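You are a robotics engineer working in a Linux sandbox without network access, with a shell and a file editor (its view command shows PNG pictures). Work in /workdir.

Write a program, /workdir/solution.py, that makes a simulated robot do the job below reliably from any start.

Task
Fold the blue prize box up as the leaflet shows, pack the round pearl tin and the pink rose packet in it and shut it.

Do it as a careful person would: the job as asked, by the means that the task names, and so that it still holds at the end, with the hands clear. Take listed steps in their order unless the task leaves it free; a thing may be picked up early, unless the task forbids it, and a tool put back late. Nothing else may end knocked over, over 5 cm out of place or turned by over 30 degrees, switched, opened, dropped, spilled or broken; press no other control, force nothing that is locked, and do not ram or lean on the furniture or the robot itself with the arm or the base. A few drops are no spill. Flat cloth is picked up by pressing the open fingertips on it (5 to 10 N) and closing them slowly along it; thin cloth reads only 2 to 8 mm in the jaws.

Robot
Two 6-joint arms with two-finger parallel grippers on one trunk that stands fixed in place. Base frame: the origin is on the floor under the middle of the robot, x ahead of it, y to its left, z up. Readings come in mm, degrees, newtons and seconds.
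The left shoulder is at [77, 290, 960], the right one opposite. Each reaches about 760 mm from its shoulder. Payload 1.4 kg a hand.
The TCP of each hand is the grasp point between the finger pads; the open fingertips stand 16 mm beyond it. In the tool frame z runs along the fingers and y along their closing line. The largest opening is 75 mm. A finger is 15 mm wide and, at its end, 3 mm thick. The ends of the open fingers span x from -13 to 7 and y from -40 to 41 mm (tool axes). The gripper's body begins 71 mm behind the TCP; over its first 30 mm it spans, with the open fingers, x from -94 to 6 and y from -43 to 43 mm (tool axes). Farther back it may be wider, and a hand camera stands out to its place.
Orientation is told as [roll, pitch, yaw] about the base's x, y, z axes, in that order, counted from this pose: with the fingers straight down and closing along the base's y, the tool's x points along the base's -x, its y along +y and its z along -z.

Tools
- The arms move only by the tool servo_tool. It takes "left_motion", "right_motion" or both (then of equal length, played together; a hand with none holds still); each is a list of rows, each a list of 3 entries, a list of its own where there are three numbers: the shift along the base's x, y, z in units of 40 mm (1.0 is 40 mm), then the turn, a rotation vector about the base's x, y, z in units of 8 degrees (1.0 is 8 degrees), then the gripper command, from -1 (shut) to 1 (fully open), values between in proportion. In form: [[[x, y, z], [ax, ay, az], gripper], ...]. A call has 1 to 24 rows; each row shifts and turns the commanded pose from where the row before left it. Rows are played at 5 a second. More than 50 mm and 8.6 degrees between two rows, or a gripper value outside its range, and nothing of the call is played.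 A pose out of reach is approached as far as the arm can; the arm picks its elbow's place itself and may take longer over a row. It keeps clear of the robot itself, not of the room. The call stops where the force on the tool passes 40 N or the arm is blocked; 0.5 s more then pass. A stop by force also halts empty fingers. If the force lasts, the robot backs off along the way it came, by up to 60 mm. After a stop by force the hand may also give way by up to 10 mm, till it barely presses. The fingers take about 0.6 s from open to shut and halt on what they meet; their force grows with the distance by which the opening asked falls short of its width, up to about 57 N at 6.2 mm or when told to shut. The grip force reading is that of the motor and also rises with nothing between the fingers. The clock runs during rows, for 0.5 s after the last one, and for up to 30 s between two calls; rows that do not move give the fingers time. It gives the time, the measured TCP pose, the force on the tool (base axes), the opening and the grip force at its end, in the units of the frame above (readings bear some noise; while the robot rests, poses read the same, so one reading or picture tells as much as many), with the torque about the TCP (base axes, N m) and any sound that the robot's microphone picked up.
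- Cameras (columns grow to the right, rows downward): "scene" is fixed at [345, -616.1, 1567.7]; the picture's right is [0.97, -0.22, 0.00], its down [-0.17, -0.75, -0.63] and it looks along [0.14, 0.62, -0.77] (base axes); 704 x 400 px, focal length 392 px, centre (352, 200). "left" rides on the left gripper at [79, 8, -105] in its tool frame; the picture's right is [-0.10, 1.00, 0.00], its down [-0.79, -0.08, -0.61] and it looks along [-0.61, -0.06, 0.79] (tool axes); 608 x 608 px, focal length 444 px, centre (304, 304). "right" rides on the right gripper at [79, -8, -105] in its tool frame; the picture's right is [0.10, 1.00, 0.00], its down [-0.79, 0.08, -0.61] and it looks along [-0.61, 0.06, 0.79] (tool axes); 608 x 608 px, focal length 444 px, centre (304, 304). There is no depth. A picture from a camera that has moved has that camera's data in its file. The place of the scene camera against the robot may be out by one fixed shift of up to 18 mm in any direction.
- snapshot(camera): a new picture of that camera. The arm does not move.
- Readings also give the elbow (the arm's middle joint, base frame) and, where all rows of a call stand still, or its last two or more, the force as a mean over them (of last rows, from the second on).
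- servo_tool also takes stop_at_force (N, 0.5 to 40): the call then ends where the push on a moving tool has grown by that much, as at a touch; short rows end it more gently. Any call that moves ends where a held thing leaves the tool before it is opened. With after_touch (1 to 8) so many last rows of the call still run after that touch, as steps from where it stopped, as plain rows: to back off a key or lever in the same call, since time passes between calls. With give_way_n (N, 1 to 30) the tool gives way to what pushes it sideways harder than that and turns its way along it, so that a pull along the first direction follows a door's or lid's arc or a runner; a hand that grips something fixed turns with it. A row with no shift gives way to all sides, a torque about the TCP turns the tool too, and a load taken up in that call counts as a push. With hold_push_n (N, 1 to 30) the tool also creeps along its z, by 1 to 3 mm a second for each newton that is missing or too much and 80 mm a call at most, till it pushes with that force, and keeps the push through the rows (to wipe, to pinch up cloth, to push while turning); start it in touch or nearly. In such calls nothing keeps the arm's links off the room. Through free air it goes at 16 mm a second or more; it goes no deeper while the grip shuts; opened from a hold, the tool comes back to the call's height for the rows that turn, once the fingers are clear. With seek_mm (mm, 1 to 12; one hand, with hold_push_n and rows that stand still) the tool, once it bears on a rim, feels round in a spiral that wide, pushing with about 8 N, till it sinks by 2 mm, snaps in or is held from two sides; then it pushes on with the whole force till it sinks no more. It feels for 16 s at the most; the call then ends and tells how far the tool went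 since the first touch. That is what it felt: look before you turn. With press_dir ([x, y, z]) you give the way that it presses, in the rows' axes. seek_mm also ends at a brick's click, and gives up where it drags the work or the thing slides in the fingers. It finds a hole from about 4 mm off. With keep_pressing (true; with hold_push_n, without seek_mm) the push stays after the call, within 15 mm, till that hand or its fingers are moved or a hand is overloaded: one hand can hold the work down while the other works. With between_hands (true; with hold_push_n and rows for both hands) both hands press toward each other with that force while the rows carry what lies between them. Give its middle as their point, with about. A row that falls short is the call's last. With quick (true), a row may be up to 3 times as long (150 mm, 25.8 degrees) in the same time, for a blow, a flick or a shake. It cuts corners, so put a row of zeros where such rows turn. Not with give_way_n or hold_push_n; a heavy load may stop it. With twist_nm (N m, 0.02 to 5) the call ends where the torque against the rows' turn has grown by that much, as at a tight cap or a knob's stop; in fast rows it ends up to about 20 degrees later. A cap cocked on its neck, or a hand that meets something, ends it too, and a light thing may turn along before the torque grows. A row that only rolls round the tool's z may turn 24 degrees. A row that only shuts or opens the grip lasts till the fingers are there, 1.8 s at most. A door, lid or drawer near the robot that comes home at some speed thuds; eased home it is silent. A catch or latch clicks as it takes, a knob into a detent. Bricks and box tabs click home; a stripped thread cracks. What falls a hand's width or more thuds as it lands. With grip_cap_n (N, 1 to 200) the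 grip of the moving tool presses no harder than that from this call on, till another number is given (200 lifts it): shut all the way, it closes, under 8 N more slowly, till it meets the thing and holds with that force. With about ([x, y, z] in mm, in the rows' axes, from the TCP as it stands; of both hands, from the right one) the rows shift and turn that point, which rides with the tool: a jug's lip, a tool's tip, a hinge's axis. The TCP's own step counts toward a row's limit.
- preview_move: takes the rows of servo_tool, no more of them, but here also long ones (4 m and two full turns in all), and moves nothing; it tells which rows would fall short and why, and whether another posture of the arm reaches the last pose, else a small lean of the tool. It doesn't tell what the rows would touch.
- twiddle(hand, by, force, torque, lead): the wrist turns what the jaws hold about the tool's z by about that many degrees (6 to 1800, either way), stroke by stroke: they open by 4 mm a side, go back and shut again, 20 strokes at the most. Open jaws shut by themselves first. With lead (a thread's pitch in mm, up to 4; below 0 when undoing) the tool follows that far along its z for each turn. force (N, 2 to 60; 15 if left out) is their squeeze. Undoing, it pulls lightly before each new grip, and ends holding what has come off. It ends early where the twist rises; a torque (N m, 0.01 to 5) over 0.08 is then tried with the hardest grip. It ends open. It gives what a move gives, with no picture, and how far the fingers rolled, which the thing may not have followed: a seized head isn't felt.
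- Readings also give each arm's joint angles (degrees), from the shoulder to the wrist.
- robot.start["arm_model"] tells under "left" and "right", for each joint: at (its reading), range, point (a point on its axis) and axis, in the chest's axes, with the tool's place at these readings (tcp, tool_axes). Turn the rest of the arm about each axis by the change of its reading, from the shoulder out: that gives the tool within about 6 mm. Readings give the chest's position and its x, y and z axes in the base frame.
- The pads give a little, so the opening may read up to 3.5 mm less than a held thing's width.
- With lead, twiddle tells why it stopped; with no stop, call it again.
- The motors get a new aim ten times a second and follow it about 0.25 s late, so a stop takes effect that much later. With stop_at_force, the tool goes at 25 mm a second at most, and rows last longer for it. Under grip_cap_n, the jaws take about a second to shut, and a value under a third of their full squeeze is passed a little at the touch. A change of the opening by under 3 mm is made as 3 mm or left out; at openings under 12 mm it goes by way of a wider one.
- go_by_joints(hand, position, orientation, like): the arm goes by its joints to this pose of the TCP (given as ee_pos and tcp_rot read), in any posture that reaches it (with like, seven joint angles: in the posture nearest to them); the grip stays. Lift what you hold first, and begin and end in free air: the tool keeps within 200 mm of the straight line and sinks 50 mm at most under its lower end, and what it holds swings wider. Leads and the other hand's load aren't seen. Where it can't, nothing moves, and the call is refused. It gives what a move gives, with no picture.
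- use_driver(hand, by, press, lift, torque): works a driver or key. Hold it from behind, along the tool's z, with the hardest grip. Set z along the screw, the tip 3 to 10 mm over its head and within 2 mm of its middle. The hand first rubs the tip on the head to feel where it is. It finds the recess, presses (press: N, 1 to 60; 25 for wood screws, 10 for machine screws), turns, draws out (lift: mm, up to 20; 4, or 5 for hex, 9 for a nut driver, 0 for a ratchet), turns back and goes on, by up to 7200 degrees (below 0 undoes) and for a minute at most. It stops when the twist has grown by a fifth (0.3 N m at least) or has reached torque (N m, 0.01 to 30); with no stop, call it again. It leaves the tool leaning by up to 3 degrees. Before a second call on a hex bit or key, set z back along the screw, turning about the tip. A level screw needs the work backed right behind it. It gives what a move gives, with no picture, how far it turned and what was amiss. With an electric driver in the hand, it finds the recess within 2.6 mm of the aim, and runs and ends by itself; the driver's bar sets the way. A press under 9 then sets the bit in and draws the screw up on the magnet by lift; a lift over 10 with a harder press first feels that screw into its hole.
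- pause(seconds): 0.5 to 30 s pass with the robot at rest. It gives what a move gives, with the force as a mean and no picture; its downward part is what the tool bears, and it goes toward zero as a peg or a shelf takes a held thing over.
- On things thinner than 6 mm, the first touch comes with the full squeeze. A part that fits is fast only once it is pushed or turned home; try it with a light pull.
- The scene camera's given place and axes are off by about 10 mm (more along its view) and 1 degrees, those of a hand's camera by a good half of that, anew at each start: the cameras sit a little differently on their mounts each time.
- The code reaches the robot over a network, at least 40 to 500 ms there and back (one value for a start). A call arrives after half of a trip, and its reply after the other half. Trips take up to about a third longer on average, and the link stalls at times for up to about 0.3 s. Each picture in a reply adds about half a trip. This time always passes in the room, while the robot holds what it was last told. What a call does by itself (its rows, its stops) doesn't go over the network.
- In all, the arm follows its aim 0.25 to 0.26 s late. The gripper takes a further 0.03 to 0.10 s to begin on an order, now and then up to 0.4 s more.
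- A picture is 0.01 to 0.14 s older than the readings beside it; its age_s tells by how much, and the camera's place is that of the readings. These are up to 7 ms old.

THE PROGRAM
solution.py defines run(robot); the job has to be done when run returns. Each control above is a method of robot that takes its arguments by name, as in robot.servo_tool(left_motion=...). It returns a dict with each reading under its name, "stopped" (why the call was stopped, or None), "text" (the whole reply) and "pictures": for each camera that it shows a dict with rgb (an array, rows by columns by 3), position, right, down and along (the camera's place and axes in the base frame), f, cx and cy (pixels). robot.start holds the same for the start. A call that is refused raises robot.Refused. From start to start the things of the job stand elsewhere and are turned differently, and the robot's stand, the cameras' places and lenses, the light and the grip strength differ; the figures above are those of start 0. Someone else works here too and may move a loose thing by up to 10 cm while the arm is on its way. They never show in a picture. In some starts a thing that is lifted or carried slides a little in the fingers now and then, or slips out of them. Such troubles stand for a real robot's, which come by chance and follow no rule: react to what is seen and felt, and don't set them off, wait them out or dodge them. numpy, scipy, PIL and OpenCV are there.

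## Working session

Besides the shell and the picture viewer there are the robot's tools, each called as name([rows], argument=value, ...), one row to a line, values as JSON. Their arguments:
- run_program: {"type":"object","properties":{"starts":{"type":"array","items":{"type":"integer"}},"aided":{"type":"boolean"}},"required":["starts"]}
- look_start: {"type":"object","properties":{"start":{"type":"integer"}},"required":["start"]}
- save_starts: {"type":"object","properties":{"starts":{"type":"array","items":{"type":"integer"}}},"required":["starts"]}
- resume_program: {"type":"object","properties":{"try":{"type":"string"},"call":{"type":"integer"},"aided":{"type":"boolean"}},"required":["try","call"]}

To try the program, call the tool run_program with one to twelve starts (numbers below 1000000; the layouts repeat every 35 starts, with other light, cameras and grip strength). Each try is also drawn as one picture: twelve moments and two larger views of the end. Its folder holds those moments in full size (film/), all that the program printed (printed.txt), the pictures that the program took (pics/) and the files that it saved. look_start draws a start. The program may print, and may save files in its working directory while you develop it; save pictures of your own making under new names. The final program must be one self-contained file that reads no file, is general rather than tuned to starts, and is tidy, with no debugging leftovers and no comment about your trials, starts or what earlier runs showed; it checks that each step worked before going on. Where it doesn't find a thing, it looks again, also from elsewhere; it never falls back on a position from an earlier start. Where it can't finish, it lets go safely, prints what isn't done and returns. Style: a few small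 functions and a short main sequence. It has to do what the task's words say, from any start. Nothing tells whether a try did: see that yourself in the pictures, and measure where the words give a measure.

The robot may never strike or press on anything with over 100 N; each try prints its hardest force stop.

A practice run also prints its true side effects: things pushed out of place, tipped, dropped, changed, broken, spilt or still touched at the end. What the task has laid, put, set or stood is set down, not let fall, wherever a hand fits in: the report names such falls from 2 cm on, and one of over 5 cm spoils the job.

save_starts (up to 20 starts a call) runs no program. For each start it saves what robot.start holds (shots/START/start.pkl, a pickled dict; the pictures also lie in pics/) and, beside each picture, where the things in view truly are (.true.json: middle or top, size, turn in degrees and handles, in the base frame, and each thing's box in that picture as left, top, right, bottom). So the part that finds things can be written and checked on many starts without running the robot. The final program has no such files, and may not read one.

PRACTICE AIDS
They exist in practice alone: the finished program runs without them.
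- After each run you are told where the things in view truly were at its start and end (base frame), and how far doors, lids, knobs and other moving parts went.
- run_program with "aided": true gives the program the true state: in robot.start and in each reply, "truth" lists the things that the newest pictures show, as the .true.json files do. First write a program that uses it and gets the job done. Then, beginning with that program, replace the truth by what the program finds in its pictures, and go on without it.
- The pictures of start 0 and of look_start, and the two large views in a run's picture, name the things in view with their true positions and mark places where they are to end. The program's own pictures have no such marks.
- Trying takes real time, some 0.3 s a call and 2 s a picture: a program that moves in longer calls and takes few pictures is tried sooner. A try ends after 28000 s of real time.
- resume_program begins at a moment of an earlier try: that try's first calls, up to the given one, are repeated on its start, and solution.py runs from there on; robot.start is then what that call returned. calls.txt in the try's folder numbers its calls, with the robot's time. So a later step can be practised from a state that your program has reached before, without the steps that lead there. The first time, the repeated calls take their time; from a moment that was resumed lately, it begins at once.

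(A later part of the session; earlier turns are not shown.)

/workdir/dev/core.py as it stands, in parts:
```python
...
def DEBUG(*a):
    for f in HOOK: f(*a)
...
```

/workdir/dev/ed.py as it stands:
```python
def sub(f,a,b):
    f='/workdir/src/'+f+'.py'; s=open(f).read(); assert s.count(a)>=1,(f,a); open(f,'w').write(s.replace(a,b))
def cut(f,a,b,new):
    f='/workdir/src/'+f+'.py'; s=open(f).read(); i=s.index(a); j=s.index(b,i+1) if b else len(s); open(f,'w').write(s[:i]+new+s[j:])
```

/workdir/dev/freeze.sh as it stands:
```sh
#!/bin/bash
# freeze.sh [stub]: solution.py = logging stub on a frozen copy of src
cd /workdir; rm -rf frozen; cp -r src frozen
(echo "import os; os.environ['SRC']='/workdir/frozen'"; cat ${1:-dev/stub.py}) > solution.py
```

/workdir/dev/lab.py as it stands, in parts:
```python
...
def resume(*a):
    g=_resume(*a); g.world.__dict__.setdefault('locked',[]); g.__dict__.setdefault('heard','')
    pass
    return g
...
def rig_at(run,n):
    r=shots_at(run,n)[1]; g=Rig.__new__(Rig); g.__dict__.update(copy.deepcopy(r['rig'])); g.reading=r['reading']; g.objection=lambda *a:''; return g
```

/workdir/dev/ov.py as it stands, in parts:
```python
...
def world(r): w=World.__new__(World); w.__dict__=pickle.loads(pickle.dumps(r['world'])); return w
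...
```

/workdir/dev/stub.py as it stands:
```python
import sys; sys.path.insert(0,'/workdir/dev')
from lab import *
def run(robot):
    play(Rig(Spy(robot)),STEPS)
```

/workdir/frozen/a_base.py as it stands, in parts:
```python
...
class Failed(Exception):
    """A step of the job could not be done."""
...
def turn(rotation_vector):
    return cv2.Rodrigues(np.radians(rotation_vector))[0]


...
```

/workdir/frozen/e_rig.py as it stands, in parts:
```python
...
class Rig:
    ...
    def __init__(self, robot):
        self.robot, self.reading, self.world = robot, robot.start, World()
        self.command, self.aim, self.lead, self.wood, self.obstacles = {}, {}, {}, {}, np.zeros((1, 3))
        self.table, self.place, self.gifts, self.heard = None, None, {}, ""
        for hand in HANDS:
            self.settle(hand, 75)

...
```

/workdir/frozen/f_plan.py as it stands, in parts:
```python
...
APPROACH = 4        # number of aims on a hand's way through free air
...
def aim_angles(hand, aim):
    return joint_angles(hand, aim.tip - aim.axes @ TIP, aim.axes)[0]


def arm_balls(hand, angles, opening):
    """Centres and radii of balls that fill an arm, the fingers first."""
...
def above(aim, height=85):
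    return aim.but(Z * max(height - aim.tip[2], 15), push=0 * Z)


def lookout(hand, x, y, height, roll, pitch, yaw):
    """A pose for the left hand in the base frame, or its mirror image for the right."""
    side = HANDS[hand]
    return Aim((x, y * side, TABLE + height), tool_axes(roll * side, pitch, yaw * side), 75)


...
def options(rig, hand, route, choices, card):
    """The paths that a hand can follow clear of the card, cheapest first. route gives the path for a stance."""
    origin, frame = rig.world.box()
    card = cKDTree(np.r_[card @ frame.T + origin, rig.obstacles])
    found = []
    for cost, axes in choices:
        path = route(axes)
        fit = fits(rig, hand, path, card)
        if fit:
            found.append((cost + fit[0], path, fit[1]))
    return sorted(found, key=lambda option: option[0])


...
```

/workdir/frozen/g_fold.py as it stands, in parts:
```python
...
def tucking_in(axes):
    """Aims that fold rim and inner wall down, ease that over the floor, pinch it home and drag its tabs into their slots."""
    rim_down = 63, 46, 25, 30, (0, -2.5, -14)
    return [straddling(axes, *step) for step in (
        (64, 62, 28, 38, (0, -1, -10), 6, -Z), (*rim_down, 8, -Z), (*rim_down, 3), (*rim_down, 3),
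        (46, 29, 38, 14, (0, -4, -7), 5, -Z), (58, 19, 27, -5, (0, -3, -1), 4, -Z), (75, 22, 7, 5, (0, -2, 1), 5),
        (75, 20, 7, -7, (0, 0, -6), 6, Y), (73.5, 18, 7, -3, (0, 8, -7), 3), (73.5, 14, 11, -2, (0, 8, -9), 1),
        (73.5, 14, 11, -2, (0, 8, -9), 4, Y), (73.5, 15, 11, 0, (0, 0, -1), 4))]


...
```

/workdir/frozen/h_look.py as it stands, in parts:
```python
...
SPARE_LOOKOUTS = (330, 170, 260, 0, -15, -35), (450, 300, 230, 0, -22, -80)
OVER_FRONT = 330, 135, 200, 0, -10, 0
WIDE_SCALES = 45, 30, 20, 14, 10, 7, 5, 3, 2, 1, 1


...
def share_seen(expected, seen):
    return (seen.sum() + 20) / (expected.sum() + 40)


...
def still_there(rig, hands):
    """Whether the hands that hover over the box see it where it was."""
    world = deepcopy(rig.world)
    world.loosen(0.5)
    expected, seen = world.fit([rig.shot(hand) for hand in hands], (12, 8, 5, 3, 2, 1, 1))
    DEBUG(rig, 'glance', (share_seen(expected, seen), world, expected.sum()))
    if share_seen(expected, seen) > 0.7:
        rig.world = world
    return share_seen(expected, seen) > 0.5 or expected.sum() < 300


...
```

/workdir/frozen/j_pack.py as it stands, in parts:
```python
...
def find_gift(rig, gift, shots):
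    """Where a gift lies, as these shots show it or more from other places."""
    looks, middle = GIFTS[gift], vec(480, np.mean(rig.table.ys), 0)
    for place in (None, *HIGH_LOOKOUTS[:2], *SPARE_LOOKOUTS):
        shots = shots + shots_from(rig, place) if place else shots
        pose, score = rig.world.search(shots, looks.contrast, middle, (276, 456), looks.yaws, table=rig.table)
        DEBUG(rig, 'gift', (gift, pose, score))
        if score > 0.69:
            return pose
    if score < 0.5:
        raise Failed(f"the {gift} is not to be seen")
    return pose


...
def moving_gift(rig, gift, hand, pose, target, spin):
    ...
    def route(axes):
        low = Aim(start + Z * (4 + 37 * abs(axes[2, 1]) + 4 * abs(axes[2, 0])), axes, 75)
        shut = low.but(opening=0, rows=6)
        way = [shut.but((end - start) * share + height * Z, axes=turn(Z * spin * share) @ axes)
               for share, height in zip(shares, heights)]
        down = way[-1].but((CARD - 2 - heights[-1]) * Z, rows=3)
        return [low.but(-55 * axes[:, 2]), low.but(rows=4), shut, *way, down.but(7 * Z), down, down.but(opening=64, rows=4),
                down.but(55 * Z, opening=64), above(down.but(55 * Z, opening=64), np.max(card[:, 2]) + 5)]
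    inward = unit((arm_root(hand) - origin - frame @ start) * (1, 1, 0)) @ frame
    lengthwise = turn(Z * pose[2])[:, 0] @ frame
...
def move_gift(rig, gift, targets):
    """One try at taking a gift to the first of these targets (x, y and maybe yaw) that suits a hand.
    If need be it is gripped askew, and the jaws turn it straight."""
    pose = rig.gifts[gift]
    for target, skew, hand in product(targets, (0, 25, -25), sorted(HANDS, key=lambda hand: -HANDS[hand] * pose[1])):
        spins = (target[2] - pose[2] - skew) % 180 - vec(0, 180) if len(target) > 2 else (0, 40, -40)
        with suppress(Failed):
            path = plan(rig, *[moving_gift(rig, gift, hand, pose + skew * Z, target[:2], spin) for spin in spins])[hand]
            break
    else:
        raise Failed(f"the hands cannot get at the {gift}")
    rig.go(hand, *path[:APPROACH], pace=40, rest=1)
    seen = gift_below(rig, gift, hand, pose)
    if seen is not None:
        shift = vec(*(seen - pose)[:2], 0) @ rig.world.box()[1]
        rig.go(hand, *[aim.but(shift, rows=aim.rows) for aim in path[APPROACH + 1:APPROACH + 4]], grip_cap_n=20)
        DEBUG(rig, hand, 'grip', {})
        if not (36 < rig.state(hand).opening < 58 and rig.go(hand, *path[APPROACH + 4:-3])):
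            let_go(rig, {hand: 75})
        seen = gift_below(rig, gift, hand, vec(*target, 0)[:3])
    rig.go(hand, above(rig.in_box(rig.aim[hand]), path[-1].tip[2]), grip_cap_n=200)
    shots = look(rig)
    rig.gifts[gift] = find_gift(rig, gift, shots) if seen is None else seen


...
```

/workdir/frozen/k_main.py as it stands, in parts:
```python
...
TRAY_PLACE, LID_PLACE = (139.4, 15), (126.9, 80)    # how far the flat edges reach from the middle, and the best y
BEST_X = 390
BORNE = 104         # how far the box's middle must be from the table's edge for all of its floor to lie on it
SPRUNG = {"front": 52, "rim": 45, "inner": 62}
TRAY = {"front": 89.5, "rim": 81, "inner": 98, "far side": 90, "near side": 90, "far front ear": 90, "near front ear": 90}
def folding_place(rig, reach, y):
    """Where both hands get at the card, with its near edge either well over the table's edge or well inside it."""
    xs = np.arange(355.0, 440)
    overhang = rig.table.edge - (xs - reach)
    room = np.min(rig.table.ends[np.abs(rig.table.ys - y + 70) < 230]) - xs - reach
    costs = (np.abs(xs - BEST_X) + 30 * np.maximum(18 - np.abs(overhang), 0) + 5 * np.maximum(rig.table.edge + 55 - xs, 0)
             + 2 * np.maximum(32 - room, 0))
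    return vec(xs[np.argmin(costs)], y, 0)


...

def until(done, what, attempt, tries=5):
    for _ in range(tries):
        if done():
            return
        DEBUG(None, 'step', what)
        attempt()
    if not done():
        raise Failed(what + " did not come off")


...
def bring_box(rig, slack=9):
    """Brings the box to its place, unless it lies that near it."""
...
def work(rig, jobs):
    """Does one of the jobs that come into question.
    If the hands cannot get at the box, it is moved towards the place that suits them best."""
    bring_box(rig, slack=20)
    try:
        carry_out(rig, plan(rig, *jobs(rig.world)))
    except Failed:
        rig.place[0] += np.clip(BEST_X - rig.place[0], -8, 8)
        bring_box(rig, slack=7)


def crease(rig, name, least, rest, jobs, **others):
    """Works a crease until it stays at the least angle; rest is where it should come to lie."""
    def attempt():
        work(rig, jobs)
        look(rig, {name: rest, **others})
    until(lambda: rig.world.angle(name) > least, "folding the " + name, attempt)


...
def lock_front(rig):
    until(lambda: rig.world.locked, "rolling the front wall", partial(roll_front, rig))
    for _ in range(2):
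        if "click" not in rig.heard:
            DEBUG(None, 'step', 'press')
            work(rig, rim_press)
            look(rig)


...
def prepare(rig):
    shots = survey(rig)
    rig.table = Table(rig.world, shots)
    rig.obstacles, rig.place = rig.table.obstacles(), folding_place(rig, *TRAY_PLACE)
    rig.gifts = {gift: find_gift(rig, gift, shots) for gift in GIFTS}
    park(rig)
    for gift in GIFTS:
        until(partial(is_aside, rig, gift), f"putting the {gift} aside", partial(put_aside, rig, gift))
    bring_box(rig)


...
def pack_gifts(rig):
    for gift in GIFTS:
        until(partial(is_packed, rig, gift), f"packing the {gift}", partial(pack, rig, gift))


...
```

```bash
cd /workdir/dev; python - <<'EOF'
from ed import *
sub('g_fold',"(64, 62, 28, 38, (0, -1, -10), 6, -Z)","(63, 62, 28, 38, (0, -2.4, -10), 7, -Z)")
sub('k_main',"30 * np.maximum(18 - np.abs(overhang), 0)","30 * np.maximum(23 - np.abs(overhang + 7), 0)")
sub('k_main','''def until(done, what, attempt, tries=5):
    for _ in range(tries):
        if done():
            return
        DEBUG(None, 'step', what)
        attempt()
    if not done():
        raise Failed(what + " did not come off")
''','''def until(rig, done, what, attempt):
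    while not done():
        if rig.tries == MOST_TRIES:
            raise Failed(what + " did not come off")
        DEBUG(None, 'step', what)
        attempt()
        rig.tries += 1
    rig.tries = 0
''')
sub('k_main',"BEST_X = 390\n","BEST_X = 390\nMOST_TRIES = 8\n")
sub('k_main',"until(lambda: rig.world.angle","until(rig, lambda: rig.world.angle")
sub('k_main',"until(lambda: rig.world.locked","until(rig, lambda: rig.world.locked")
sub('k_main',"until(partial(is_aside","until(rig, partial(is_aside")
sub('k_main',"until(partial(is_packed","until(rig, partial(is_packed")
sub('k_main',"    bring_box(rig, slack=20)\n","    bring_box(rig, slack=20 if rig.tries < 2 else 7)\n")
sub('e_rig','self.table, self.place, self.gifts, self.heard = None, None, {}, ""','self.table, self.place, self.gifts, self.heard, self.tries = None, None, {}, "", 0')
sub('f_plan','''route gives the path for a stance."""''','''route gives the path for a stance.
    Once a step has failed twice, the costs are shuffled a little, so that other stances get their turn."""''')
sub('f_plan',"    found = []\n    for cost, axes in choices:","    found, dice = [], np.random.default_rng(rig.tries)\n    for cost, axes in choices:")
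sub('f_plan',"found.append((cost + fit[0], path, fit[1]))","found.append((cost + fit[0] + dice.random() * (rig.tries > 1), path, fit[1]))")
sub('../dev/lab',"g.__dict__.setdefault('heard','')","g.__dict__.setdefault('heard',''); g.__dict__.setdefault('tries',0)")
sub('../dev/lab',"g.objection=lambda *a:''; return g","g.objection=lambda *a:''; g.tries=0; return g")
EOF
cat x_roll.py; printf "090_start17 163\n090_start20 210\n" > points.txt; grep -m1 -B1 rolling ../runs/090_start14/log.txt ../runs/090_start19/log.txt | cut -c1-60; cd ..; bash dev/freeze.sh dev/x_roll.py
```

```text
import sys; sys.path.insert(0,'/workdir/dev')
from lab import *
def fine(rig,kind,a,paths=None):
    if kind=='left': A=true_angles(Spy.me.T); log('     ~',*['%s %.1f'%(SH[k],A[k]) for k in TRAY])
HOOK.append(fine)
def run(robot):
    g=auto_resume(robot); look(g,g._changes); play(g,[roll_front])
../runs/090_start14/log.txt-look 173 0.97 (384,14,3) e(1,-6,
../runs/090_start14/log.txt:== 173 rolling the front wall t=
--
../runs/090_start19/log.txt-look 196 0.90 (434,11,-2) e(1,2,
../runs/090_start19/log.txt:== 196 rolling the front wall t=
```

resume_program(try="090_start17", call=163, aided=true)

```text
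start 17: the program ran to its end; ended at 378 s after 37 calls; force stops 0; side effects: none; picture: runs/093_start17/film.png
truly, at the start (base frame, mm): blue prize box middle [440.0, -26.0, 751.0], turned -169.0 degrees; round pearl tin middle [566.0, 342.0, 760.0], turned 153.0 degrees; blue prize box inside top [440.0, -27.0, 753.0], turned -169.0 degrees; pink rose packet middle [544.0, -440.0, 760.0], turned -129.0 degrees; blue prize box right back ear middle [346.0, -150.0, 751.0], turned to 0.0 degrees (shut 90.0, open 0.0); blue prize box right lid wing middle [375.0, -251.0, 751.0], turned to 0.0 degrees (shut 90.0, open 0.0); blue prize box back wall middle [459.0, -129.0, 751.0], turned to -0.0 degrees (shut 90.0, open 0.0); blue prize box right side middle [326.0, -47.0, 751.0], turned to 0.0 degrees (shut 90.0, open 0.0); blue prize box lid middle [478.0, -228.0, 751.0], turned to 0.0 degrees (shut 90.0, open 0.0); blue prize box lid flap middle [496.0, -322.0, 751.0], turned to 0.0 degrees (shut 90.0, open 0.0); blue prize box left back ear middle [573.0, -107.0, 751.0], turned to 0.0 degrees (shut 90.0, open 0.0); blue prize box left lid wing middle [582.0, -212.0, 751.0], turned to 0.0 degrees (shut 90.0, open 0.0); blue prize box front wall middle [420.0, 78.0, 751.0], turned to -0.0 degrees (shut 90.0, open 0.0); blue prize box left side middle [553.0, -4.0, 751.0], turned to 0.0 degrees (shut 90.0, open 0.0); blue prize box wall top middle [415.0, 105.0, 751.0], turned to -0.0 degrees (shut 90.0, open 0.0); blue prize box inner wall middle [410.0, 132.0, 751.0], turned to 0.0 degrees (shut 90.0, open 0.0)
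truly, at the end (base frame, mm): blue prize box middle [383.0, 4.0, 751.0], turned 179.0 degrees; round pearl tin middle [566.0, 342.0, 760.0], turned 153.0 degrees; blue prize box inside top [383.0, 3.0, 753.0], turned 179.0 degrees; pink rose packet middle [544.0, -440.0, 760.0], turned -129.0 degrees; blue prize box lid flap middle [377.0, -298.0, 752.0], turned to 0.1 degrees (shut 90.0, open 0.0); blue prize box lid middle [379.0, -202.0, 752.0], turned to -0.0 degrees (shut 90.0, open 0.0); blue prize box right lid wing middle [273.0, -203.0, 752.0], turned to 0.1 degrees (shut 90.0, open 0.0); blue prize box left lid wing middle [484.0, -207.0, 752.0], turned to 1.2 degrees (shut 90.0, open 0.0); blue prize box wall top middle [384.0, 83.0, 800.0], turned to 81.0 degrees (shut 90.0, open 0.0); blue prize box front wall middle [384.0, 86.0, 776.0], turned to 89.5 degrees (shut 90.0, open 0.0); blue prize box inner wall middle [384.0, 79.0, 777.0], turned to 98.0 degrees (shut 90.0, open 0.0); blue prize box back wall middle [381.0, -101.0, 752.0], turned to 0.0 degrees (shut 90.0, open 0.0); blue prize box right back ear middle [316.0, -73.0, 776.0], turned to 89.3 degrees (shut 90.0, open 0.0); blue prize box left front ear middle [447.0, 82.0, 776.0], turned to 89.6 degrees (shut 90.0, open 0.0); blue prize box left back ear middle [446.0, -77.0, 776.0], turned to 85.5 degrees (shut 90.0, open 0.0); blue prize box right side middle [291.0, 6.0, 776.0], turned to 88.8 degrees (shut 90.0, open 0.0)
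truly, parts that move: blue prize box right back ear turns from 90 (shut) to 0 (open) degrees: 0 at the start, -3 to 154.9 on the way, 89.3 at the end; blue prize box right lid wing turns from 90 (shut) to 0 (open) degrees: 0 at the start, 0 to 0.1 on the way, 0.1 at the end; blue prize box back wall turns from 90 (shut) to 0 (open) degrees: -0 at the start, -1 to 3.8 on the way, 0 at the end; blue prize box right side turns from 90 (shut) to 0 (open) degrees: 0 at the start, -2.2 to 135.9 on the way, 88.8 at the end; blue prize box lid turns from 90 (shut) to 0 (open) degrees: 0 at the start, -0.2 to 2.4 on the way, -0 at the end; blue prize box lid flap turns from 90 (shut) to 0 (open) degrees: 0 at the start, 0 to 0.1 on the way, 0.1 at the end; blue prize box left back ear turns from 90 (shut) to 0 (open) degrees: 0 at the start, -2.4 to 150.7 on the way, 85.5 at the end; blue prize box left lid wing turns from 90 (shut) to 0 (open) degrees: 0 at the start, 0 to 3.2 on the way, 1.2 at the end
```

```bash
cd /workdir/dev; bash G | grep '^1[3-6] ' | sed 's/ d([^)]*)//; s/ r([^)]*)//'; bash S 090_start24 'the lid' 1; bash S 090_start24 'the lid' 2 | tail -3;  bash S 090_start17 'near wing' 1 | tail -4; bash S 090_start20 'near wing' 2 | tail -4; for s in 11 17 19 23; do awk '/packing the rose/{k++} k==1' ../runs/090_start$s/log.txt | cut -c1-100 | tr '\n' '|'; echo; done
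```

```text
13 m(-2,-1,-1) l(-1,77,76) o 2.1 rim=13 inner=11 FFE=92
14 m(-2,-0,-4) l(-1,66,64) o 2.1 rim=31 inner=13 FFE=96 NFE=93
15 m(1,-0,-0) l(-3,64,54) o 2.1 rim=43 FS=80
16 m(3,2,1) l(-5,62,39) front=87 rim=96 FS=92 NFE=90 y=0 yaw=-2
== 391 folding the lid t=813
 plan 1s r lean(-0,-42) yaw -0 o75 l lean(-0,25) yaw 90 o70
look 400 0.91 (397,84,-0) e(-2,6,0.7) flap=77/72 FW=106/101
18 m(1,1,3) r(-1,-54,30) l(1,101,59)
19 m(-2,-3,0) r(2,-49,43) l(1,101,60)
look 427 0.93 (396,89,0) e(-2,6,1.1) back=87 lid=91/95 flap=87/85 FW=106/100
12 m(12,7,8) r(-74,-212,9) l(-13,-170,5)
13 m(1,2,5) r(-62,-207,11) l(-14,-171,4)
15 m(2,3,-0) r(-89,-208,51) l(-14,-171,4)
look 299 0.94 (389,83,-1) e(-8,3,0.2) NW=61/57
12 m(19,3,4) r(-66,-208,12) l(-7,-171,3) NW=126
13 m(22,3,4) r(-69,-208,11) l(-7,-171,3) NW=115
15 m(3,-2,-1) r(-75,-203,51) l(-8,-171,3) NW=72
look 430 0.94 (391,81,-0) e(-7,-7,-1.3) NW=75/72
== 362 packing the rose packet t=725| plan 2s r lean(-25,9) yaw 10 o75|gift 365 packet 0.70 (622,-497,9) e(3,8,0)|366 . grip r(185,-577,20)|gift 368 packet 0.00 (348,13,110) e(-278,539,-78)|look 372 0.74 (436,81,-0) e(-2,8,1.0)|gift 372 packet 0.36 (312,-89,-90) e(-314,437,82)|gift 375 packet 0.36 (312,-88,-90) e(-314,438,82)|gift 378 packet 0.55 (620,-509,53) e(-6,17,45)|gift 381 packet 0.51 (473,104,-27) e(-153,630,-35)|gift 384 packet 0.71 (632,-515,10) e(6,11,2)|
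== 378 packing the rose packet t=737| plan 1s r lean(-13,-20) yaw 56 o75|gift 381 packet 0.66 (541,-441,52) e(-3,-1,1)|   F 382 right [-8. 16. 26.]|382 . grip r(153,-534,83)|gift 384 packet 0.00 (321,-6,-27) e(-223,434,-78)|   ! 385 ['right hand OOR: row 4 (row 4: joint 4 at its end (1 is at the shoulder); short by 17.0 mm|look 389 0.91 (388,84,-2) e(-8,3,0.6) FW=102/99|gift 389 packet 0.38 (403,33,20) e(-141,473,-31)|gift 392 packet 0.40 (424,105,-40) e(-120,545,89)|gift 395 packet 0.80 (543,-435,53) e(-1,5,2)|
== 369 packing the rose packet t=695| plan 1s r lean(-24,-7) yaw -1 o75|gift 372 packet 0.71 (546,-499,-4) e(-1,-1,1)|373 . grip r(128,-571,8) back=44|gift 375 packet 0.00 (376,-14,-27) e(-254,517,-16)|look 379 0.83 (443,76,-2) e(2,2,0.6)|gift 379 packet 0.43 (312,219,-90) e(-318,750,-79)|gift 382 packet 0.43 (312,219,-90) e(-318,750,-79)|gift 385 packet 0.43 (312,219,-90) e(-318,750,-79)|gift 388 packet 0.44 (312,223,-90) e(-318,754,-79)|gift 391 packet 0.60 (636,-526,7) e(6,5,18)|
== 365 packing the rose packet t=687| plan 1s r lean(-1,-7) yaw -12 o75|gift 368 packet 0.86 (329,-410,-16) e(-14,-8,-2)|369 . grip r(-52,-488,5) o 45.2|   ! 370 ['stopped in row 7 (right hand): the held thing left the tool; the commanded pose is now th|gift 373 packet 0.00 (305,13,108) e(-53,300,-50)|look 377 0.87 (393,79,-2) e(-4,-7,-0.8)|gift 377 packet 0.51 (348,-282,-23) e(-10,5,-1)|gift 380 packet 0.79 (344,-293,-23) e(-14,-6,-1)|
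```

```bash
cd /workdir/dev; awk '/folding the lid/{k++} k==1' ../runs/090_start24/log.txt | cut -c1-150;  bash S 090_start17 'near wing' 1; bash S 090_start20 'near wing' 2; cat ../runs/090_*/log.txt | grep '^ glance' | awk '$3<0.72{print $3,$4}' | sort | tr '\n' ';'; cat ../runs/090_*/log.txt | grep -c '^ glance'
```

```text
== 391 folding the lid t=813
 plan 1s r lean(-0,-42) yaw -0 o75 l lean(-0,25) yaw 90 o70
 glance 396 0.47 2407 (0.9,0.8,0.1) (-0.3,0.7,-0.0)
look 400 0.91 (397,84,-0) e(-2,6,0.7) flap=77/72 FW=106/101
== 275 folding the near wing t=536
 plan 11s r lean(-7,-30) yaw 95 o0 l lean(15,38) yaw -32 o0
3 m(-2,0,-2) r(-129,-205,-5) l(-15,-170,5) x=399
4 m(-0,3,-0) r(-127,-208,5) l(-15,-172,5) NW=14 x=397
5 m(0,3,0) r(-123,-208,15) l(-14,-171,5) NW=30
6 m(1,3,1) r(-117,-208,24) l(-15,-171,5) NW=44
7 m(7,3,2) r(-112,-207,29) l(-14,-171,5) NW=54
7 m(6,3,1) r(-111,-207,29) l(-14,-171,4) NW=56
7 m(5,3,0) r(-110,-208,30) l(-15,-171,5) NW=58
8 m(-3,2,-4) r(-91,-207,37) l(-14,-171,5) NW=88
9 m(-23,-8,-9) r(-58,-197,41) l(-14,-172,5) NW=80
10 m(-25,-4,-6) r(-49,-201,36) l(-14,-171,5) NW=57
11 m(1,6,6) r(-67,-211,18) l(-14,-171,4)
12 m(12,7,8) r(-74,-212,9) l(-13,-170,5)
13 m(1,2,5) r(-62,-207,11) l(-14,-171,4)
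15 m(2,3,-0) r(-89,-208,51) l(-14,-171,4)
look 299 0.94 (389,83,-1) e(-8,3,0.2) NW=61/57
== 407 folding the near wing t=789
 plan 7s r lean(-2,-20) yaw -89 o75 l lean(-0,30) yaw -0 o0
3 m(1,0,-1) r(-90,-205,7) l(-7,-171,3)
4 m(-0,0,-4) r(-86,-205,20) l(-7,-171,4) NW=30
5 m(0,0,-2) r(-81,-205,27) l(-7,-171,4) NW=43
6 m(0,0,-1) r(-74,-205,34) l(-7,-171,4) NW=58
7 m(2,0,-0) r(-86,-205,37) l(-8,-171,3) NW=73
8 m(-12,0,-6) r(-61,-205,38) l(-7,-171,3) NW=111
9 m(-9,-0,-5) r(-57,-205,36) l(-8,-171,3) NW=118
10 m(-0,1,1) r(-58,-206,27) l(-7,-171,3) NW=124
11 m(5,1,2) r(-57,-206,20) l(-7,-171,3) NW=134
12 m(19,3,4) r(-66,-208,12) l(-7,-171,3) NW=126
13 m(22,3,4) r(-69,-208,11) l(-7,-171,3) NW=115
15 m(3,-2,-1) r(-75,-203,51) l(-8,-171,3) NW=72
look 430 0.94 (391,81,-0) e(-7,-7,-1.3) NW=75/72
0.47 2407;0.53 2355;0.53 2384;0.57 2555;0.59 2379;0.59 2757;0.62 1563;0.63 1510;0.64 1402;0.64 1590;0.64 3362;0.65 1496;0.65 2402;0.66 1488;0.66 1527;0.67 2738;0.68 1435;0.68 2613;0.69 1556;0.71 1442;0.71 1699;0.71 2031;0.71 2279;0.71 2627;234
```

```bash
cd /workdir/dev; python - <<'EOF'
from ed import *
sub('h_look',"return share_seen(expected, seen) > 0.5 or expected.sum() < 300","return share_seen(expected, seen) > 0.46 - 0.05 * rig.tries or expected.sum() < 300")
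sub('h_look',"OVER_FRONT = 330, 135, 200, 0, -10, 0\n","OVER_FRONT = 330, 135, 200, 0, -10, 0\nOUTWARDS = 370, 330, 260, 0, -12, 27\n")
sub('j_pack',"for place in (None, *HIGH_LOOKOUTS[:2], *SPARE_LOOKOUTS):","for place in (None, OUTWARDS, *HIGH_LOOKOUTS[:2], *SPARE_LOOKOUTS):")
sub('j_pack','''        low = Aim(start + Z * (4 + 37 * abs(axes[2, 1]) + 4 * abs(axes[2, 0])), axes, 75)
        shut = low.but(opening=0, rows=6)
        way = [shut.but((end - start) * share + height * Z, axes=turn(Z * spin * share) @ axes)
               for share, height in zip(shares, heights)]
        down = way[-1].but((CARD - 2 - heights[-1]) * Z, rows=3)
        return [low.but(-55 * axes[:, 2]), low.but(rows=4), shut, *way, down.but(7 * Z), down, down.but(opening=64, rows=4),
                down.but(55 * Z, opening=64), above(down.but(55 * Z, opening=64), np.max(card[:, 2]) + 5)]
''','''        low, shut = (Aim(start + Z * (np.abs(axes[2]) @ (4.5, half, 1)), axes, opening) for half, opening in ((39, 75), (25, 0)))
        way = [shut.but((end - start) * share + height * Z, axes=turn(Z * spin * share) @ axes)
               for share, height in zip(shares, heights)]
        down = way[-1].but((CARD - heights[-1]) * Z, rows=3)
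        free = down.but(low.tip - shut.tip, opening=64, rows=4)
        return [low.but(-55 * axes[:, 2]), low.but(8 * Z, rows=3), low.but(push=-Z, rows=3), shut.but(push=-Z, rows=6), *way,
                down.but(7 * Z), down, free, free.but(55 * Z), above(free.but(55 * Z), np.max(card[:, 2]) + 5)]
''')
sub('j_pack',"path[APPROACH + 1:APPROACH + 4]","path[APPROACH + 1:APPROACH + 5]")
sub('j_pack',"*path[APPROACH + 4:-3]","*path[APPROACH + 5:-3]")
EOF
sed -n '/def whole_paths/,/^def plan/p' ../src/f_plan.py | head -8; python - <<'EOF'
from dry import *
for h in HANDS: print(aim_angles(h,lookout(h,*OUTWARDS)).round())
b=arm_balls('right',aim_angles('right',lookout('right',*OUTWARDS)),75); print((b[:,:3]-b[:,3:]).min(0))
EOF
cd ..; bash dev/freeze.sh
```

```text
def whole_paths(rig, paths):
    """The paths with their ways in and out; a hand that is done first stays till the other is."""
    length = max(map(len, paths.values()))
    return {hand: approach(rig, hand, above(path[0])) + [path[0].but(12 * Z), path[0].but(rows=3)] + path[1:]
            + [path[-1].but()] * (length - len(path)) + letting_go(path[-1], max(aim.opening for aim in path))
            for hand, path in paths.items()}


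[-6.  8. 85. 76. 94. 21.]
[-6.  8. 85. 76. 94. 21.]
[  81.42478045 -410.49339306 1009.9344428 ]
```

run_program(starts=[25,26,27,28,29,30,31,32,33,34,16,21], aided=true)

```text
start 25: the program ran to its end; ended at 740 s after 359 calls; force stops 0; side effects: none; picture: runs/094_start25/film.png
truly, at the start (base frame, mm): blue prize box middle [498.0, 20.0, 751.0], turned 178.0 degrees; round pearl tin middle [503.0, 288.0, 760.0], turned -126.0 degrees; blue prize box inside top [498.0, 18.0, 753.0], turned 178.0 degrees; pink rose packet middle [545.0, -378.0, 760.0], turned 153.0 degrees; blue prize box right front ear middle [387.0, 132.0, 751.0], turned to -0.0 degrees (shut 90.0, open 0.0); blue prize box right side middle [383.0, 25.0, 751.0], turned to 0.0 degrees (shut 90.0, open 0.0); blue prize box right back ear middle [379.0, -81.0, 751.0], turned to 0.0 degrees (shut 90.0, open 0.0); blue prize box front wall middle [503.0, 126.0, 751.0], turned to -0.0 degrees (shut 90.0, open 0.0); blue prize box lid flap middle [486.0, -282.0, 751.0], turned to 0.0 degrees (shut 90.0, open 0.0); blue prize box wall top middle [504.0, 153.0, 751.0], turned to -0.0 degrees (shut 90.0, open 0.0); blue prize box inner wall middle [505.0, 180.0, 751.0], turned to 0.0 degrees (shut 90.0, open 0.0); blue prize box right lid wing middle [384.0, -185.0, 751.0], turned to 0.0 degrees (shut 90.0, open 0.0); blue prize box back wall middle [494.0, -86.0, 751.0], turned to -0.0 degrees (shut 90.0, open 0.0); blue prize box lid middle [490.0, -186.0, 751.0], turned to 0.0 degrees (shut 90.0, open 0.0); blue prize box left front ear middle [618.0, 123.0, 751.0], turned to -0.0 degrees (shut 90.0, open 0.0); blue prize box left side middle [614.0, 15.0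, 751.0], turned to 0.0 degrees (shut 90.0, open 0.0)
truly, at the end (base frame, mm): blue prize box middle [394.0, 87.0, 751.0], turned -180.0 degrees; blue prize box wall top middle [394.0, 165.0, 800.0], turned to 79.2 degrees (shut 90.0, open 0.0); blue prize box front wall middle [394.0, 169.0, 776.0], turned to 89.5 degrees (shut 90.0, open 0.0); blue prize box inner wall middle [394.0, 162.0, 777.0], turned to 99.8 degrees (shut 90.0, open 0.0); blue prize box lid middle [394.0, 80.0, 797.0], turned to 94.3 degrees (shut 90.0, open 0.0); blue prize box right side middle [302.0, 87.0, 776.0], turned to 89.8 degrees (shut 90.0, open 0.0); blue prize box right lid wing middle [308.0, 82.0, 779.0], turned to 92.3 degrees (shut 90.0, open 0.0); blue prize box left side middle [486.0, 87.0, 776.0], turned to 89.5 degrees (shut 90.0, open 0.0); blue prize box back wall middle [394.0, 4.0, 776.0], turned to 87.5 degrees (shut 90.0, open 0.0)
truly, parts that move: blue prize box right front ear turns from 90 (shut) to 0 (open) degrees: -0 at the start, -3.4 to 152.1 on the way, 89.6 at the end; blue prize box right side turns from 90 (shut) to 0 (open) degrees: 0 at the start, 0 to 136.2 on the way, 89.8 at the end; blue prize box right back ear turns from 90 (shut) to 0 (open) degrees: 0 at the start, -3.4 to 153.8 on the way, 89.3 at the end; blue prize box front wall turns from 90 (shut) to 0 (open) degrees: -0 at the start, -0 to 90.9 on the way, 89.5 at the end; blue prize box lid flap turns from 90 (shut) to 0 (open) degrees: 0 at the start, 0 to 116.8 on the way, 85.5 at the end; blue prize box wall top turns from 90 (shut) to 0 (open) degrees: -0 at the start, -0 to 97.1 on the way, 79.2 at the end; blue prize box inner wall turns from 90 (shut) to 0 (open) degrees: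 0 at the start, 0 to 101.1 on the way, 99.8 at the end; blue prize box right lid wing turns from 90 (shut) to 0 (open) degrees: 0 at the start, 0 to 157 on the way, 92.3 at the end

start 26: the program ran to its end; ended at 720 s after 367 calls; force stops 0; side effects: none; picture: runs/094_start26/film.png
truly, at the start (base frame, mm): blue prize box middle [374.0, -16.0, 751.0], turned 169.0 degrees; round pearl tin middle [560.0, 267.0, 760.0], turned 88.0 degrees; blue prize box inside top [374.0, -18.0, 753.0], turned 169.0 degrees; pink rose packet middle [480.0, -440.0, 760.0], turned -77.0 degrees; blue prize box back wall middle [354.0, -120.0, 751.0], turned to -0.0 degrees (shut 90.0, open 0.0); blue prize box right back ear middle [241.0, -98.0, 751.0], turned to 0.0 degrees (shut 90.0, open 0.0); blue prize box right lid wing middle [231.0, -202.0, 751.0], turned to 0.0 degrees (shut 90.0, open 0.0); blue prize box lid middle [335.0, -219.0, 751.0], turned to -0.0 degrees (shut 90.0, open 0.0); blue prize box right side middle [261.0, 6.0, 751.0], turned to -0.0 degrees (shut 90.0, open 0.0); blue prize box lid flap middle [317.0, -313.0, 751.0], turned to 0.0 degrees (shut 90.0, open 0.0); blue prize box left back ear middle [468.0, -141.0, 751.0], turned to 0.0 degrees (shut 90.0, open 0.0); blue prize box left lid wing middle [438.0, -242.0, 751.0], turned to 0.0 degrees (shut 90.0, open 0.0); blue prize box left side middle [488.0, -38.0, 751.0], turned to 0.0 degrees (shut 90.0, open 0.0); blue prize box front wall middle [394.0, 88.0, 751.0], turned to -0.0 degrees (shut 90.0, open 0.0); blue prize box right front ear middle [281.0, 111.0, 751.0], turned to -0.0 degrees (shut 90.0, open 0.0); blue prize box wall top middle [399.0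, 115.0, 751.0], turned to -0.0 degrees (shut 90.0, open 0.0)
truly, at the end (base frame, mm): blue prize box middle [398.0, 79.0, 751.0], turned 177.0 degrees; blue prize box wall top middle [402.0, 157.0, 800.0], turned to 80.7 degrees (shut 90.0, open 0.0); blue prize box front wall middle [402.0, 160.0, 776.0], turned to 89.5 degrees (shut 90.0, open 0.0); blue prize box inner wall middle [402.0, 153.0, 777.0], turned to 98.4 degrees (shut 90.0, open 0.0); blue prize box lid middle [398.0, 72.0, 797.0], turned to 94.5 degrees (shut 90.0, open 0.0); blue prize box right side middle [306.0, 83.0, 776.0], turned to 89.6 degrees (shut 90.0, open 0.0); blue prize box right lid wing middle [314.0, 78.0, 778.0], turned to 99.0 degrees (shut 90.0, open 0.0); blue prize box left side middle [490.0, 74.0, 776.0], turned to 89.6 degrees (shut 90.0, open 0.0); blue prize box right back ear middle [329.0, 4.0, 776.0], turned to 89.4 degrees (shut 90.0, open 0.0); blue prize box back wall middle [394.0, -4.0, 776.0], turned to 87.6 degrees (shut 90.0, open 0.0); box leaflet middle [681.0, -219.0, 883.0], turned -104.0 degrees
truly, parts that move: blue prize box back wall turns from 90 (shut) to 0 (open) degrees: -0 at the start, -1.3 to 90.5 on the way, 87.6 at the end; blue prize box right back ear turns from 90 (shut) to 0 (open) degrees: 0 at the start, -5.1 to 148.2 on the way, 89.4 at the end; blue prize box right lid wing turns from 90 (shut) to 0 (open) degrees: 0 at the start, 0 to 168.8 on the way, 99 at the end; blue prize box lid turns from 90 (shut) to 0 (open) degrees: -0 at the start, -0.9 to 94.5 on the way, 94.5 at the end; blue prize box right side turns from 90 (shut) to 0 (open) degrees: -0 at the start, -0.1 to 137 on the way, 89.6 at the end; blue prize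 box lid flap turns from 90 (shut) to 0 (open) degrees: 0 at the start, 0 to 124.8 on the way, 85.2 at the end; blue prize box left back ear turns from 90 (shut) to 0 (open) degrees: 0 at the start, -3.2 to 151.9 on the way, 89.7 at the end; blue prize box left lid wing turns from 90 (shut) to 0 (open) degrees: 0 at the start, 0 to 172 on the way, 101.1 at the end

start 27: the program ran to its end; ended at 850 s after 448 calls; force stops 0; side effects: none; picture: runs/094_start27/film.png
truly, at the start (base frame, mm): blue prize box middle [367.0, 124.0, 751.0], turned -174.0 degrees; round pearl tin middle [520.0, 323.0, 760.0], turned -163.0 degrees; blue prize box inside top [368.0, 122.0, 753.0], turned -174.0 degrees; pink rose packet middle [367.0, -340.0, 760.0], turned 148.0 degrees; blue prize box right lid wing middle [283.0, -95.0, 751.0], turned to 0.0 degrees (shut 90.0, open 0.0); blue prize box right back ear middle [263.0, 8.0, 751.0], turned to 0.0 degrees (shut 90.0, open 0.0); blue prize box lid middle [388.0, -81.0, 751.0], turned to 0.0 degrees (shut 90.0, open 0.0); blue prize box back wall middle [378.0, 19.0, 751.0], turned to -0.0 degrees (shut 90.0, open 0.0); blue prize box lid flap middle [397.0, -177.0, 751.0], turned to 0.0 degrees (shut 90.0, open 0.0); blue prize box right side middle [252.0, 113.0, 751.0], turned to 0.0 degrees (shut 90.0, open 0.0); blue prize box left lid wing middle [493.0, -74.0, 751.0], turned to 0.0 degrees (shut 90.0, open 0.0); blue prize box left back ear middle [493.0, 31.0, 751.0], turned to 0.0 degrees (shut 90.0, open 0.0); blue prize box inner wall middle [352.0, 283.0, 751.0], turned to 0.0 degrees (shut 90.0, open 0.0); blue prize box wall top middle [354.0, 257.0, 751.0], turned to -0.0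 degrees (shut 90.0, open 0.0); blue prize box right front ear middle [242.0, 220.0, 751.0], turned to -0.0 degrees (shut 90.0, open 0.0); blue prize box left side middle [483.0, 135.0, 751.0], turned to 0.0 degrees (shut 90.0, open 0.0)
truly, at the end (base frame, mm): blue prize box middle [383.0, 99.0, 751.0], turned -179.0 degrees; blue prize box wall top middle [382.0, 178.0, 800.0], turned to 79.2 degrees (shut 90.0, open 0.0); blue prize box front wall middle [382.0, 181.0, 776.0], turned to 89.5 degrees (shut 90.0, open 0.0); blue prize box inner wall middle [382.0, 174.0, 777.0], turned to 99.8 degrees (shut 90.0, open 0.0); blue prize box lid flap middle [382.0, 169.0, 778.0], turned to 86.3 degrees (shut 90.0, open 0.0); blue prize box lid middle [383.0, 92.0, 798.0], turned to 93.4 degrees (shut 90.0, open 0.0); blue prize box right lid wing middle [296.0, 94.0, 780.0], turned to 87.7 degrees (shut 90.0, open 0.0); blue prize box right side middle [292.0, 98.0, 776.0], turned to 89.3 degrees (shut 90.0, open 0.0); blue prize box left side middle [475.0, 100.0, 776.0], turned to 89.3 degrees (shut 90.0, open 0.0); blue prize box back wall middle [385.0, 16.0, 776.0], turned to 87.5 degrees (shut 90.0, open 0.0); cotton craft rag middle [528.0, -622.0, 951.0], its own corners [[642.0, -512.0, 951.0], [424.0, -506.0, 951.0], [418.0, -726.0, 951.0], [636.0, -732.0, 951.0]], 100% lying open; box leaflet middle [644.0, -9.0, 883.0], turned -88.0 degrees
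truly, parts that move: blue prize box right lid wing turns from 90 (shut) to 0 (open) degrees: 0 at the start, 0 to 145 on the way, 87.7 at the end; blue prize box right back ear turns from 90 (shut) to 0 (open) degrees: 0 at the start, -3.2 to 150.4 on the way, 89.4 at the end; blue prize box lid turns from 90 (shut) to 0 (open) degrees: 0 at the start, -0.8 to 93.4 on the way, 93.4 at the end; blue prize box back wall turns from 90 (shut) to 0 (open) degrees: -0 at the start, -1.6 to 90.5 on the way, 87.5 at the end; blue prize box lid flap turns from 90 (shut) to 0 (open) degrees: 0 at the start, 0 to 120.2 on the way, 86.3 at the end; blue prize box right side turns from 90 (shut) to 0 (open) degrees: 0 at the start, 0 to 136.2 on the way, 89.3 at the end; blue prize box left lid wing turns from 90 (shut) to 0 (open) degrees: 0 at the start, 0 to 168.5 on the way, 98 at the end; blue prize box left back ear turns from 90 (shut) to 0 (open) degrees: 0 at the start, -2.2 to 148.9 on the way, 89.6 at the end

start 28: the program ran to its end; ended at 925 s after 435 calls; force stops 0; side effects: none; picture: runs/094_start28/film.png
truly, at the start (base frame, mm): blue prize box middle [478.0, -30.0, 751.0], turned -159.0 degrees; round pearl tin middle [520.0, 243.0, 760.0], turned 38.0 degrees; blue prize box inside top [478.0, -31.0, 753.0], turned -159.0 degrees; pink rose packet middle [620.0, -405.0, 760.0], turned 24.0 degrees; blue prize box right lid wing middle [454.0, -263.0, 751.0], turned to 0.0 degrees (shut 90.0, open 0.0); blue prize box inner wall middle [421.0, 120.0, 751.0], turned to 0.0 degrees (shut 90.0, open 0.0); blue prize box right back ear middle [407.0, -169.0, 751.0], turned to 0.0 degrees (shut 90.0, open 0.0)
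truly, at the end (base frame, mm): blue prize box middle [429.0, 82.0, 751.0], turned -176.0 degrees; blue prize box inside top [430.0, 80.0, 753.0], turned -176.0 degrees; blue prize box wall top middle [424.0, 160.0, 800.0], turned to 81.2 degrees (shut 90.0, open 0.0); blue prize box front wall middle [424.0, 163.0, 776.0], turned to 89.5 degrees (shut 90.0, open 0.0); blue prize box inner wall middle [425.0, 156.0, 777.0], turned to 97.8 degrees (shut 90.0, open 0.0); blue prize box right side middle [338.0, 76.0, 776.0], turned to 89.6 degrees (shut 90.0, open 0.0); blue prize box lid middle [430.0, 75.0, 796.0], turned to 94.7 degrees (shut 90.0, open 0.0); blue prize box right lid wing middle [344.0, 72.0, 778.0], turned to 92.6 degrees (shut 90.0, open 0.0); blue prize box left side middle [521.0, 87.0, 776.0], turned to 89.6 degrees (shut 90.0, open 0.0); blue prize box right back ear middle [370.0, -1.0, 776.0], turned to 89.4 degrees (shut 90.0, open 0.0); blue prize box back wall middle [435.0, -1.0, 776.0], turned to 87.6 degrees (shut 90.0, open 0.0)
truly, parts that move: blue prize box right lid wing turns from 90 (shut) to 0 (open) degrees: 0 at the start, -3 to 157.2 on the way, 92.6 at the end; blue prize box inner wall turns from 90 (shut) to 0 (open) degrees: 0 at the start, 0 to 100.7 on the way, 97.8 at the end; blue prize box right back ear turns from 90 (shut) to 0 (open) degrees: 0 at the start, -4.6 to 152.8 on the way, 89.4 at the end; blue prize box right side turns from 90 (shut) to 0 (open) degrees: 0 at the start, -2.6 to 136.7 on the way, 89.6 at the end; blue prize box wall top turns from 90 (shut) to 0 (open) degrees: -0 at the start, -0 to 98.2 on the way, 81.2 at the end; blue prize box lid turns from 90 (shut) to 0 (open) degrees: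 0 at the start, -1.4 to 94.7 on the way, 94.7 at the end; blue prize box lid flap turns from 90 (shut) to 0 (open) degrees: 0 at the start, 0 to 114.9 on the way, 85 at the end; blue prize box back wall turns from 90 (shut) to 0 (open) degrees: -0 at the start, -1.3 to 90.5 on the way, 87.6 at the end

start 29: the program ran to its end; ended at 917 s after 428 calls; force stops 0; side effects: none; picture: runs/094_start29/film.png
truly, at the start (base frame, mm): blue prize box middle [418.0, 34.0, 751.0], turned 177.0 degrees; round pearl tin middle [476.0, 351.0, 760.0], turned -14.0 degrees; blue prize box inside top [418.0, 33.0, 753.0], turned 177.0 degrees; pink rose packet middle [565.0, -345.0, 760.0], turned -153.0 degrees; blue prize box right back ear middle [298.0, -65.0, 751.0], turned to 0.0 degrees (shut 90.0, open 0.0); blue prize box right lid wing middle [303.0, -170.0, 751.0], turned to 0.0 degrees (shut 90.0, open 0.0); blue prize box right front ear middle [308.0, 147.0, 751.0], turned to -0.0 degrees (shut 90.0, open 0.0); blue prize box back wall middle [413.0, -71.0, 751.0], turned to -0.0 degrees (shut 90.0, open 0.0); blue prize box lid middle [408.0, -172.0, 751.0], turned to 0.0 degrees (shut 90.0, open 0.0); blue prize box right side middle [303.0, 40.0, 751.0], turned to 0.0 degrees (shut 90.0, open 0.0); blue prize box front wall middle [424.0, 140.0, 751.0], turned to -0.0 degrees (shut 90.0, open 0.0); blue prize box wall top middle [425.0, 167.0, 751.0], turned to -0.0 degrees (shut 90.0, open 0.0); blue prize box lid flap middle [403.0, -268.0, 751.0], turned to 0.0 degrees (shut 90.0, open 0.0); blue prize box inner wall middle [426.0, 194.0, 751.0], turned to 0.0 degrees (shut 90.0, open 0.0); blue prize box left lid wing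 middle [513.0, -180.0, 751.0], turned to 0.0 degrees (shut 90.0, open 0.0); blue prize box left back ear middle [528.0, -76.0, 751.0], turned to 0.0 degrees (shut 90.0, open 0.0)
truly, at the end (base frame, mm): blue prize box middle [385.0, 100.0, 751.0], turned -176.0 degrees; blue prize box wall top middle [379.0, 178.0, 800.0], turned to 80.7 degrees (shut 90.0, open 0.0); blue prize box front wall middle [379.0, 182.0, 776.0], turned to 89.5 degrees (shut 90.0, open 0.0); blue prize box inner wall middle [380.0, 175.0, 777.0], turned to 98.4 degrees (shut 90.0, open 0.0); blue prize box lid middle [385.0, 93.0, 796.0], turned to 94.9 degrees (shut 90.0, open 0.0); blue prize box right side middle [293.0, 94.0, 776.0], turned to 89.6 degrees (shut 90.0, open 0.0); blue prize box right lid wing middle [300.0, 90.0, 778.0], turned to 96.4 degrees (shut 90.0, open 0.0); blue prize box left side middle [476.0, 106.0, 776.0], turned to 89.7 degrees (shut 90.0, open 0.0); blue prize box back wall middle [390.0, 18.0, 776.0], turned to 87.6 degrees (shut 90.0, open 0.0); cotton craft rag middle [578.0, -622.0, 951.0], its own corners [[692.0, -512.0, 951.0], [474.0, -506.0, 951.0], [468.0, -726.0, 951.0], [686.0, -732.0, 951.0]], 100% lying open; box leaflet middle [696.0, -14.0, 883.0], turned -90.0 degrees
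truly, parts that move: blue prize box right back ear turns from 90 (shut) to 0 (open) degrees: 0 at the start, -1.1 to 156.7 on the way, 89.4 at the end; blue prize box right lid wing turns from 90 (shut) to 0 (open) degrees: 0 at the start, 0 to 164.1 on the way, 96.4 at the end; blue prize box right front ear turns from 90 (shut) to 0 (open) degrees: -0 at the start, -1.1 to 153.1 on the way, 89.6 at the end; blue prize box back wall turns from 90 (shut) to 0 (open) degrees: -0 at the start, -1.3 to 90.5 on the way, 87.6 at the end; blue prize box lid turns from 90 (shut) to 0 (open) degrees: 0 at the start, -0.8 to 94.9 on the way, 94.9 at the end; blue prize box right side turns from 90 (shut) to 0 (open) degrees: 0 at the start, 0 to 134.8 on the way, 89.6 at the end; blue prize box front wall turns from 90 (shut) to 0 (open) degrees: -0 at the start, -0 to 91 on the way, 89.5 at the end; blue prize box wall top turns from 90 (shut) to 0 (open) degrees: -0 at the start, -0 to 97.7 on the way, 80.7 at the end

start 30: the program ran to its end; ended at 722 s after 366 calls; force stops 0; side effects: none; picture: runs/094_start30/film.png
truly, at the start (base frame, mm): blue prize box middle [452.0, 53.0, 751.0], turned -173.0 degrees; round pearl tin middle [632.0, 272.0, 760.0], turned -129.0 degrees; blue prize box inside top [452.0, 51.0, 753.0], turned -173.0 degrees; pink rose packet middle [384.0, -359.0, 760.0], turned 114.0 degrees; blue prize box lid flap middle [487.0, -247.0, 751.0], turned to 0.0 degrees (shut 90.0, open 0.0); blue prize box right lid wing middle [371.0, -167.0, 751.0], turned to 0.0 degrees (shut 90.0, open 0.0); blue prize box inner wall middle [433.0, 212.0, 751.0], turned to 0.0 degrees (shut 90.0, open 0.0); blue prize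 box lid middle [476.0, -152.0, 751.0], turned to 0.0 degrees (shut 90.0, open 0.0); blue prize box wall top middle [436.0, 185.0, 751.0], turned to -0.0 degrees (shut 90.0, open 0.0); blue prize box front wall middle [440.0, 158.0, 751.0], turned to -0.0 degrees (shut 90.0, open 0.0); blue prize box right back ear middle [349.0, -65.0, 751.0], turned to 0.0 degrees (shut 90.0, open 0.0)
truly, at the end (base frame, mm): blue prize box middle [384.0, 98.0, 751.0], turned -178.0 degrees; blue prize box wall top middle [381.0, 176.0, 800.0], turned to 81.6 degrees (shut 90.0, open 0.0); blue prize box front wall middle [381.0, 180.0, 776.0], turned to 89.5 degrees (shut 90.0, open 0.0); blue prize box inner wall middle [381.0, 173.0, 777.0], turned to 97.5 degrees (shut 90.0, open 0.0); blue prize box lid flap middle [381.0, 168.0, 777.0], turned to 86.2 degrees (shut 90.0, open 0.0); blue prize box lid middle [385.0, 91.0, 798.0], turned to 93.5 degrees (shut 90.0, open 0.0); blue prize box right side middle [293.0, 94.0, 776.0], turned to 89.7 degrees (shut 90.0, open 0.0); blue prize box left side middle [476.0, 102.0, 776.0], turned to 89.4 degrees (shut 90.0, open 0.0); blue prize box back wall middle [388.0, 15.0, 776.0], turned to 87.5 degrees (shut 90.0, open 0.0)
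truly, parts that move: blue prize box lid flap turns from 90 (shut) to 0 (open) degrees: 0 at the start, 0 to 125.4 on the way, 86.2 at the end; blue prize box right lid wing turns from 90 (shut) to 0 (open) degrees: 0 at the start, 0 to 157.1 on the way, 92.1 at the end; blue prize box inner wall turns from 90 (shut) to 0 (open) degrees: 0 at the start, 0 to 101.7 on the way, 97.5 at the end; blue prize box lid turns from 90 (shut) to 0 (open) degrees: 0 at the start, -0.8 to 93.6 on the way, 93.5 at the end; blue prize box wall top turns from 90 (shut) to 0 (open) degrees: -0 at the start, -0 to 96.9 on the way, 81.6 at the end; blue prize box front wall turns from 90 (shut) to 0 (open) degrees: -0 at the start, -0 to 91 on the way, 89.5 at the end; blue prize box right back ear turns from 90 (shut) to 0 (open) degrees: 0 at the start, -5.7 to 149.1 on the way, 89.4 at the end; blue prize box right side turns from 90 (shut) to 0 (open) degrees: 0 at the start, -1.5 to 137.4 on the way, 89.7 at the end

start 31: the program ran to its end; ended at 984 s after 440 calls; force stops 0; side effects: none; picture: runs/094_start31/film.png
truly, at the start (base frame, mm): blue prize box middle [424.0, 22.0, 751.0], turned 154.0 degrees; round pearl tin middle [500.0, 328.0, 760.0], turned 56.0 degrees; blue prize box inside top [423.0, 21.0, 753.0], turned 154.0 degrees; pink rose packet middle [529.0, -280.0, 760.0], turned 49.0 degrees; blue prize box lid middle [334.0, -164.0, 751.0], turned to 0.0 degrees (shut 90.0, open 0.0); blue prize box back wall middle [378.0, -73.0, 751.0], turned to -0.0 degrees (shut 90.0, open 0.0); blue prize box right lid wing middle [238.0, -121.0, 751.0], turned to 0.0 degrees (shut 90.0, open 0.0); blue prize box right back ear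 middle [274.0, -23.0, 751.0], turned to 0.0 degrees (shut 90.0, open 0.0); blue prize box right side middle [320.0, 72.0, 751.0], turned to 0.0 degrees (shut 90.0, open 0.0); blue prize box right front ear middle [366.0, 169.0, 751.0], turned to -0.0 degrees (shut 90.0, open 0.0); blue prize box lid flap middle [293.0, -250.0, 751.0], turned to 0.0 degrees (shut 90.0, open 0.0); blue prize box left lid wing middle [428.0, -212.0, 751.0], turned to 0.0 degrees (shut 90.0, open 0.0); blue prize box left back ear middle [482.0, -123.0, 751.0], turned to 0.0 degrees (shut 90.0, open 0.0); blue prize box front wall middle [470.0, 117.0, 751.0], turned to -0.0 degrees (shut 90.0, open 0.0); blue prize box wall top middle [482.0, 142.0, 751.0], turned to -0.0 degrees (shut 90.0, open 0.0); blue prize box inner wall middle [493.0, 166.0, 751.0], turned to 0.0 degrees (shut 90.0, open 0.0)
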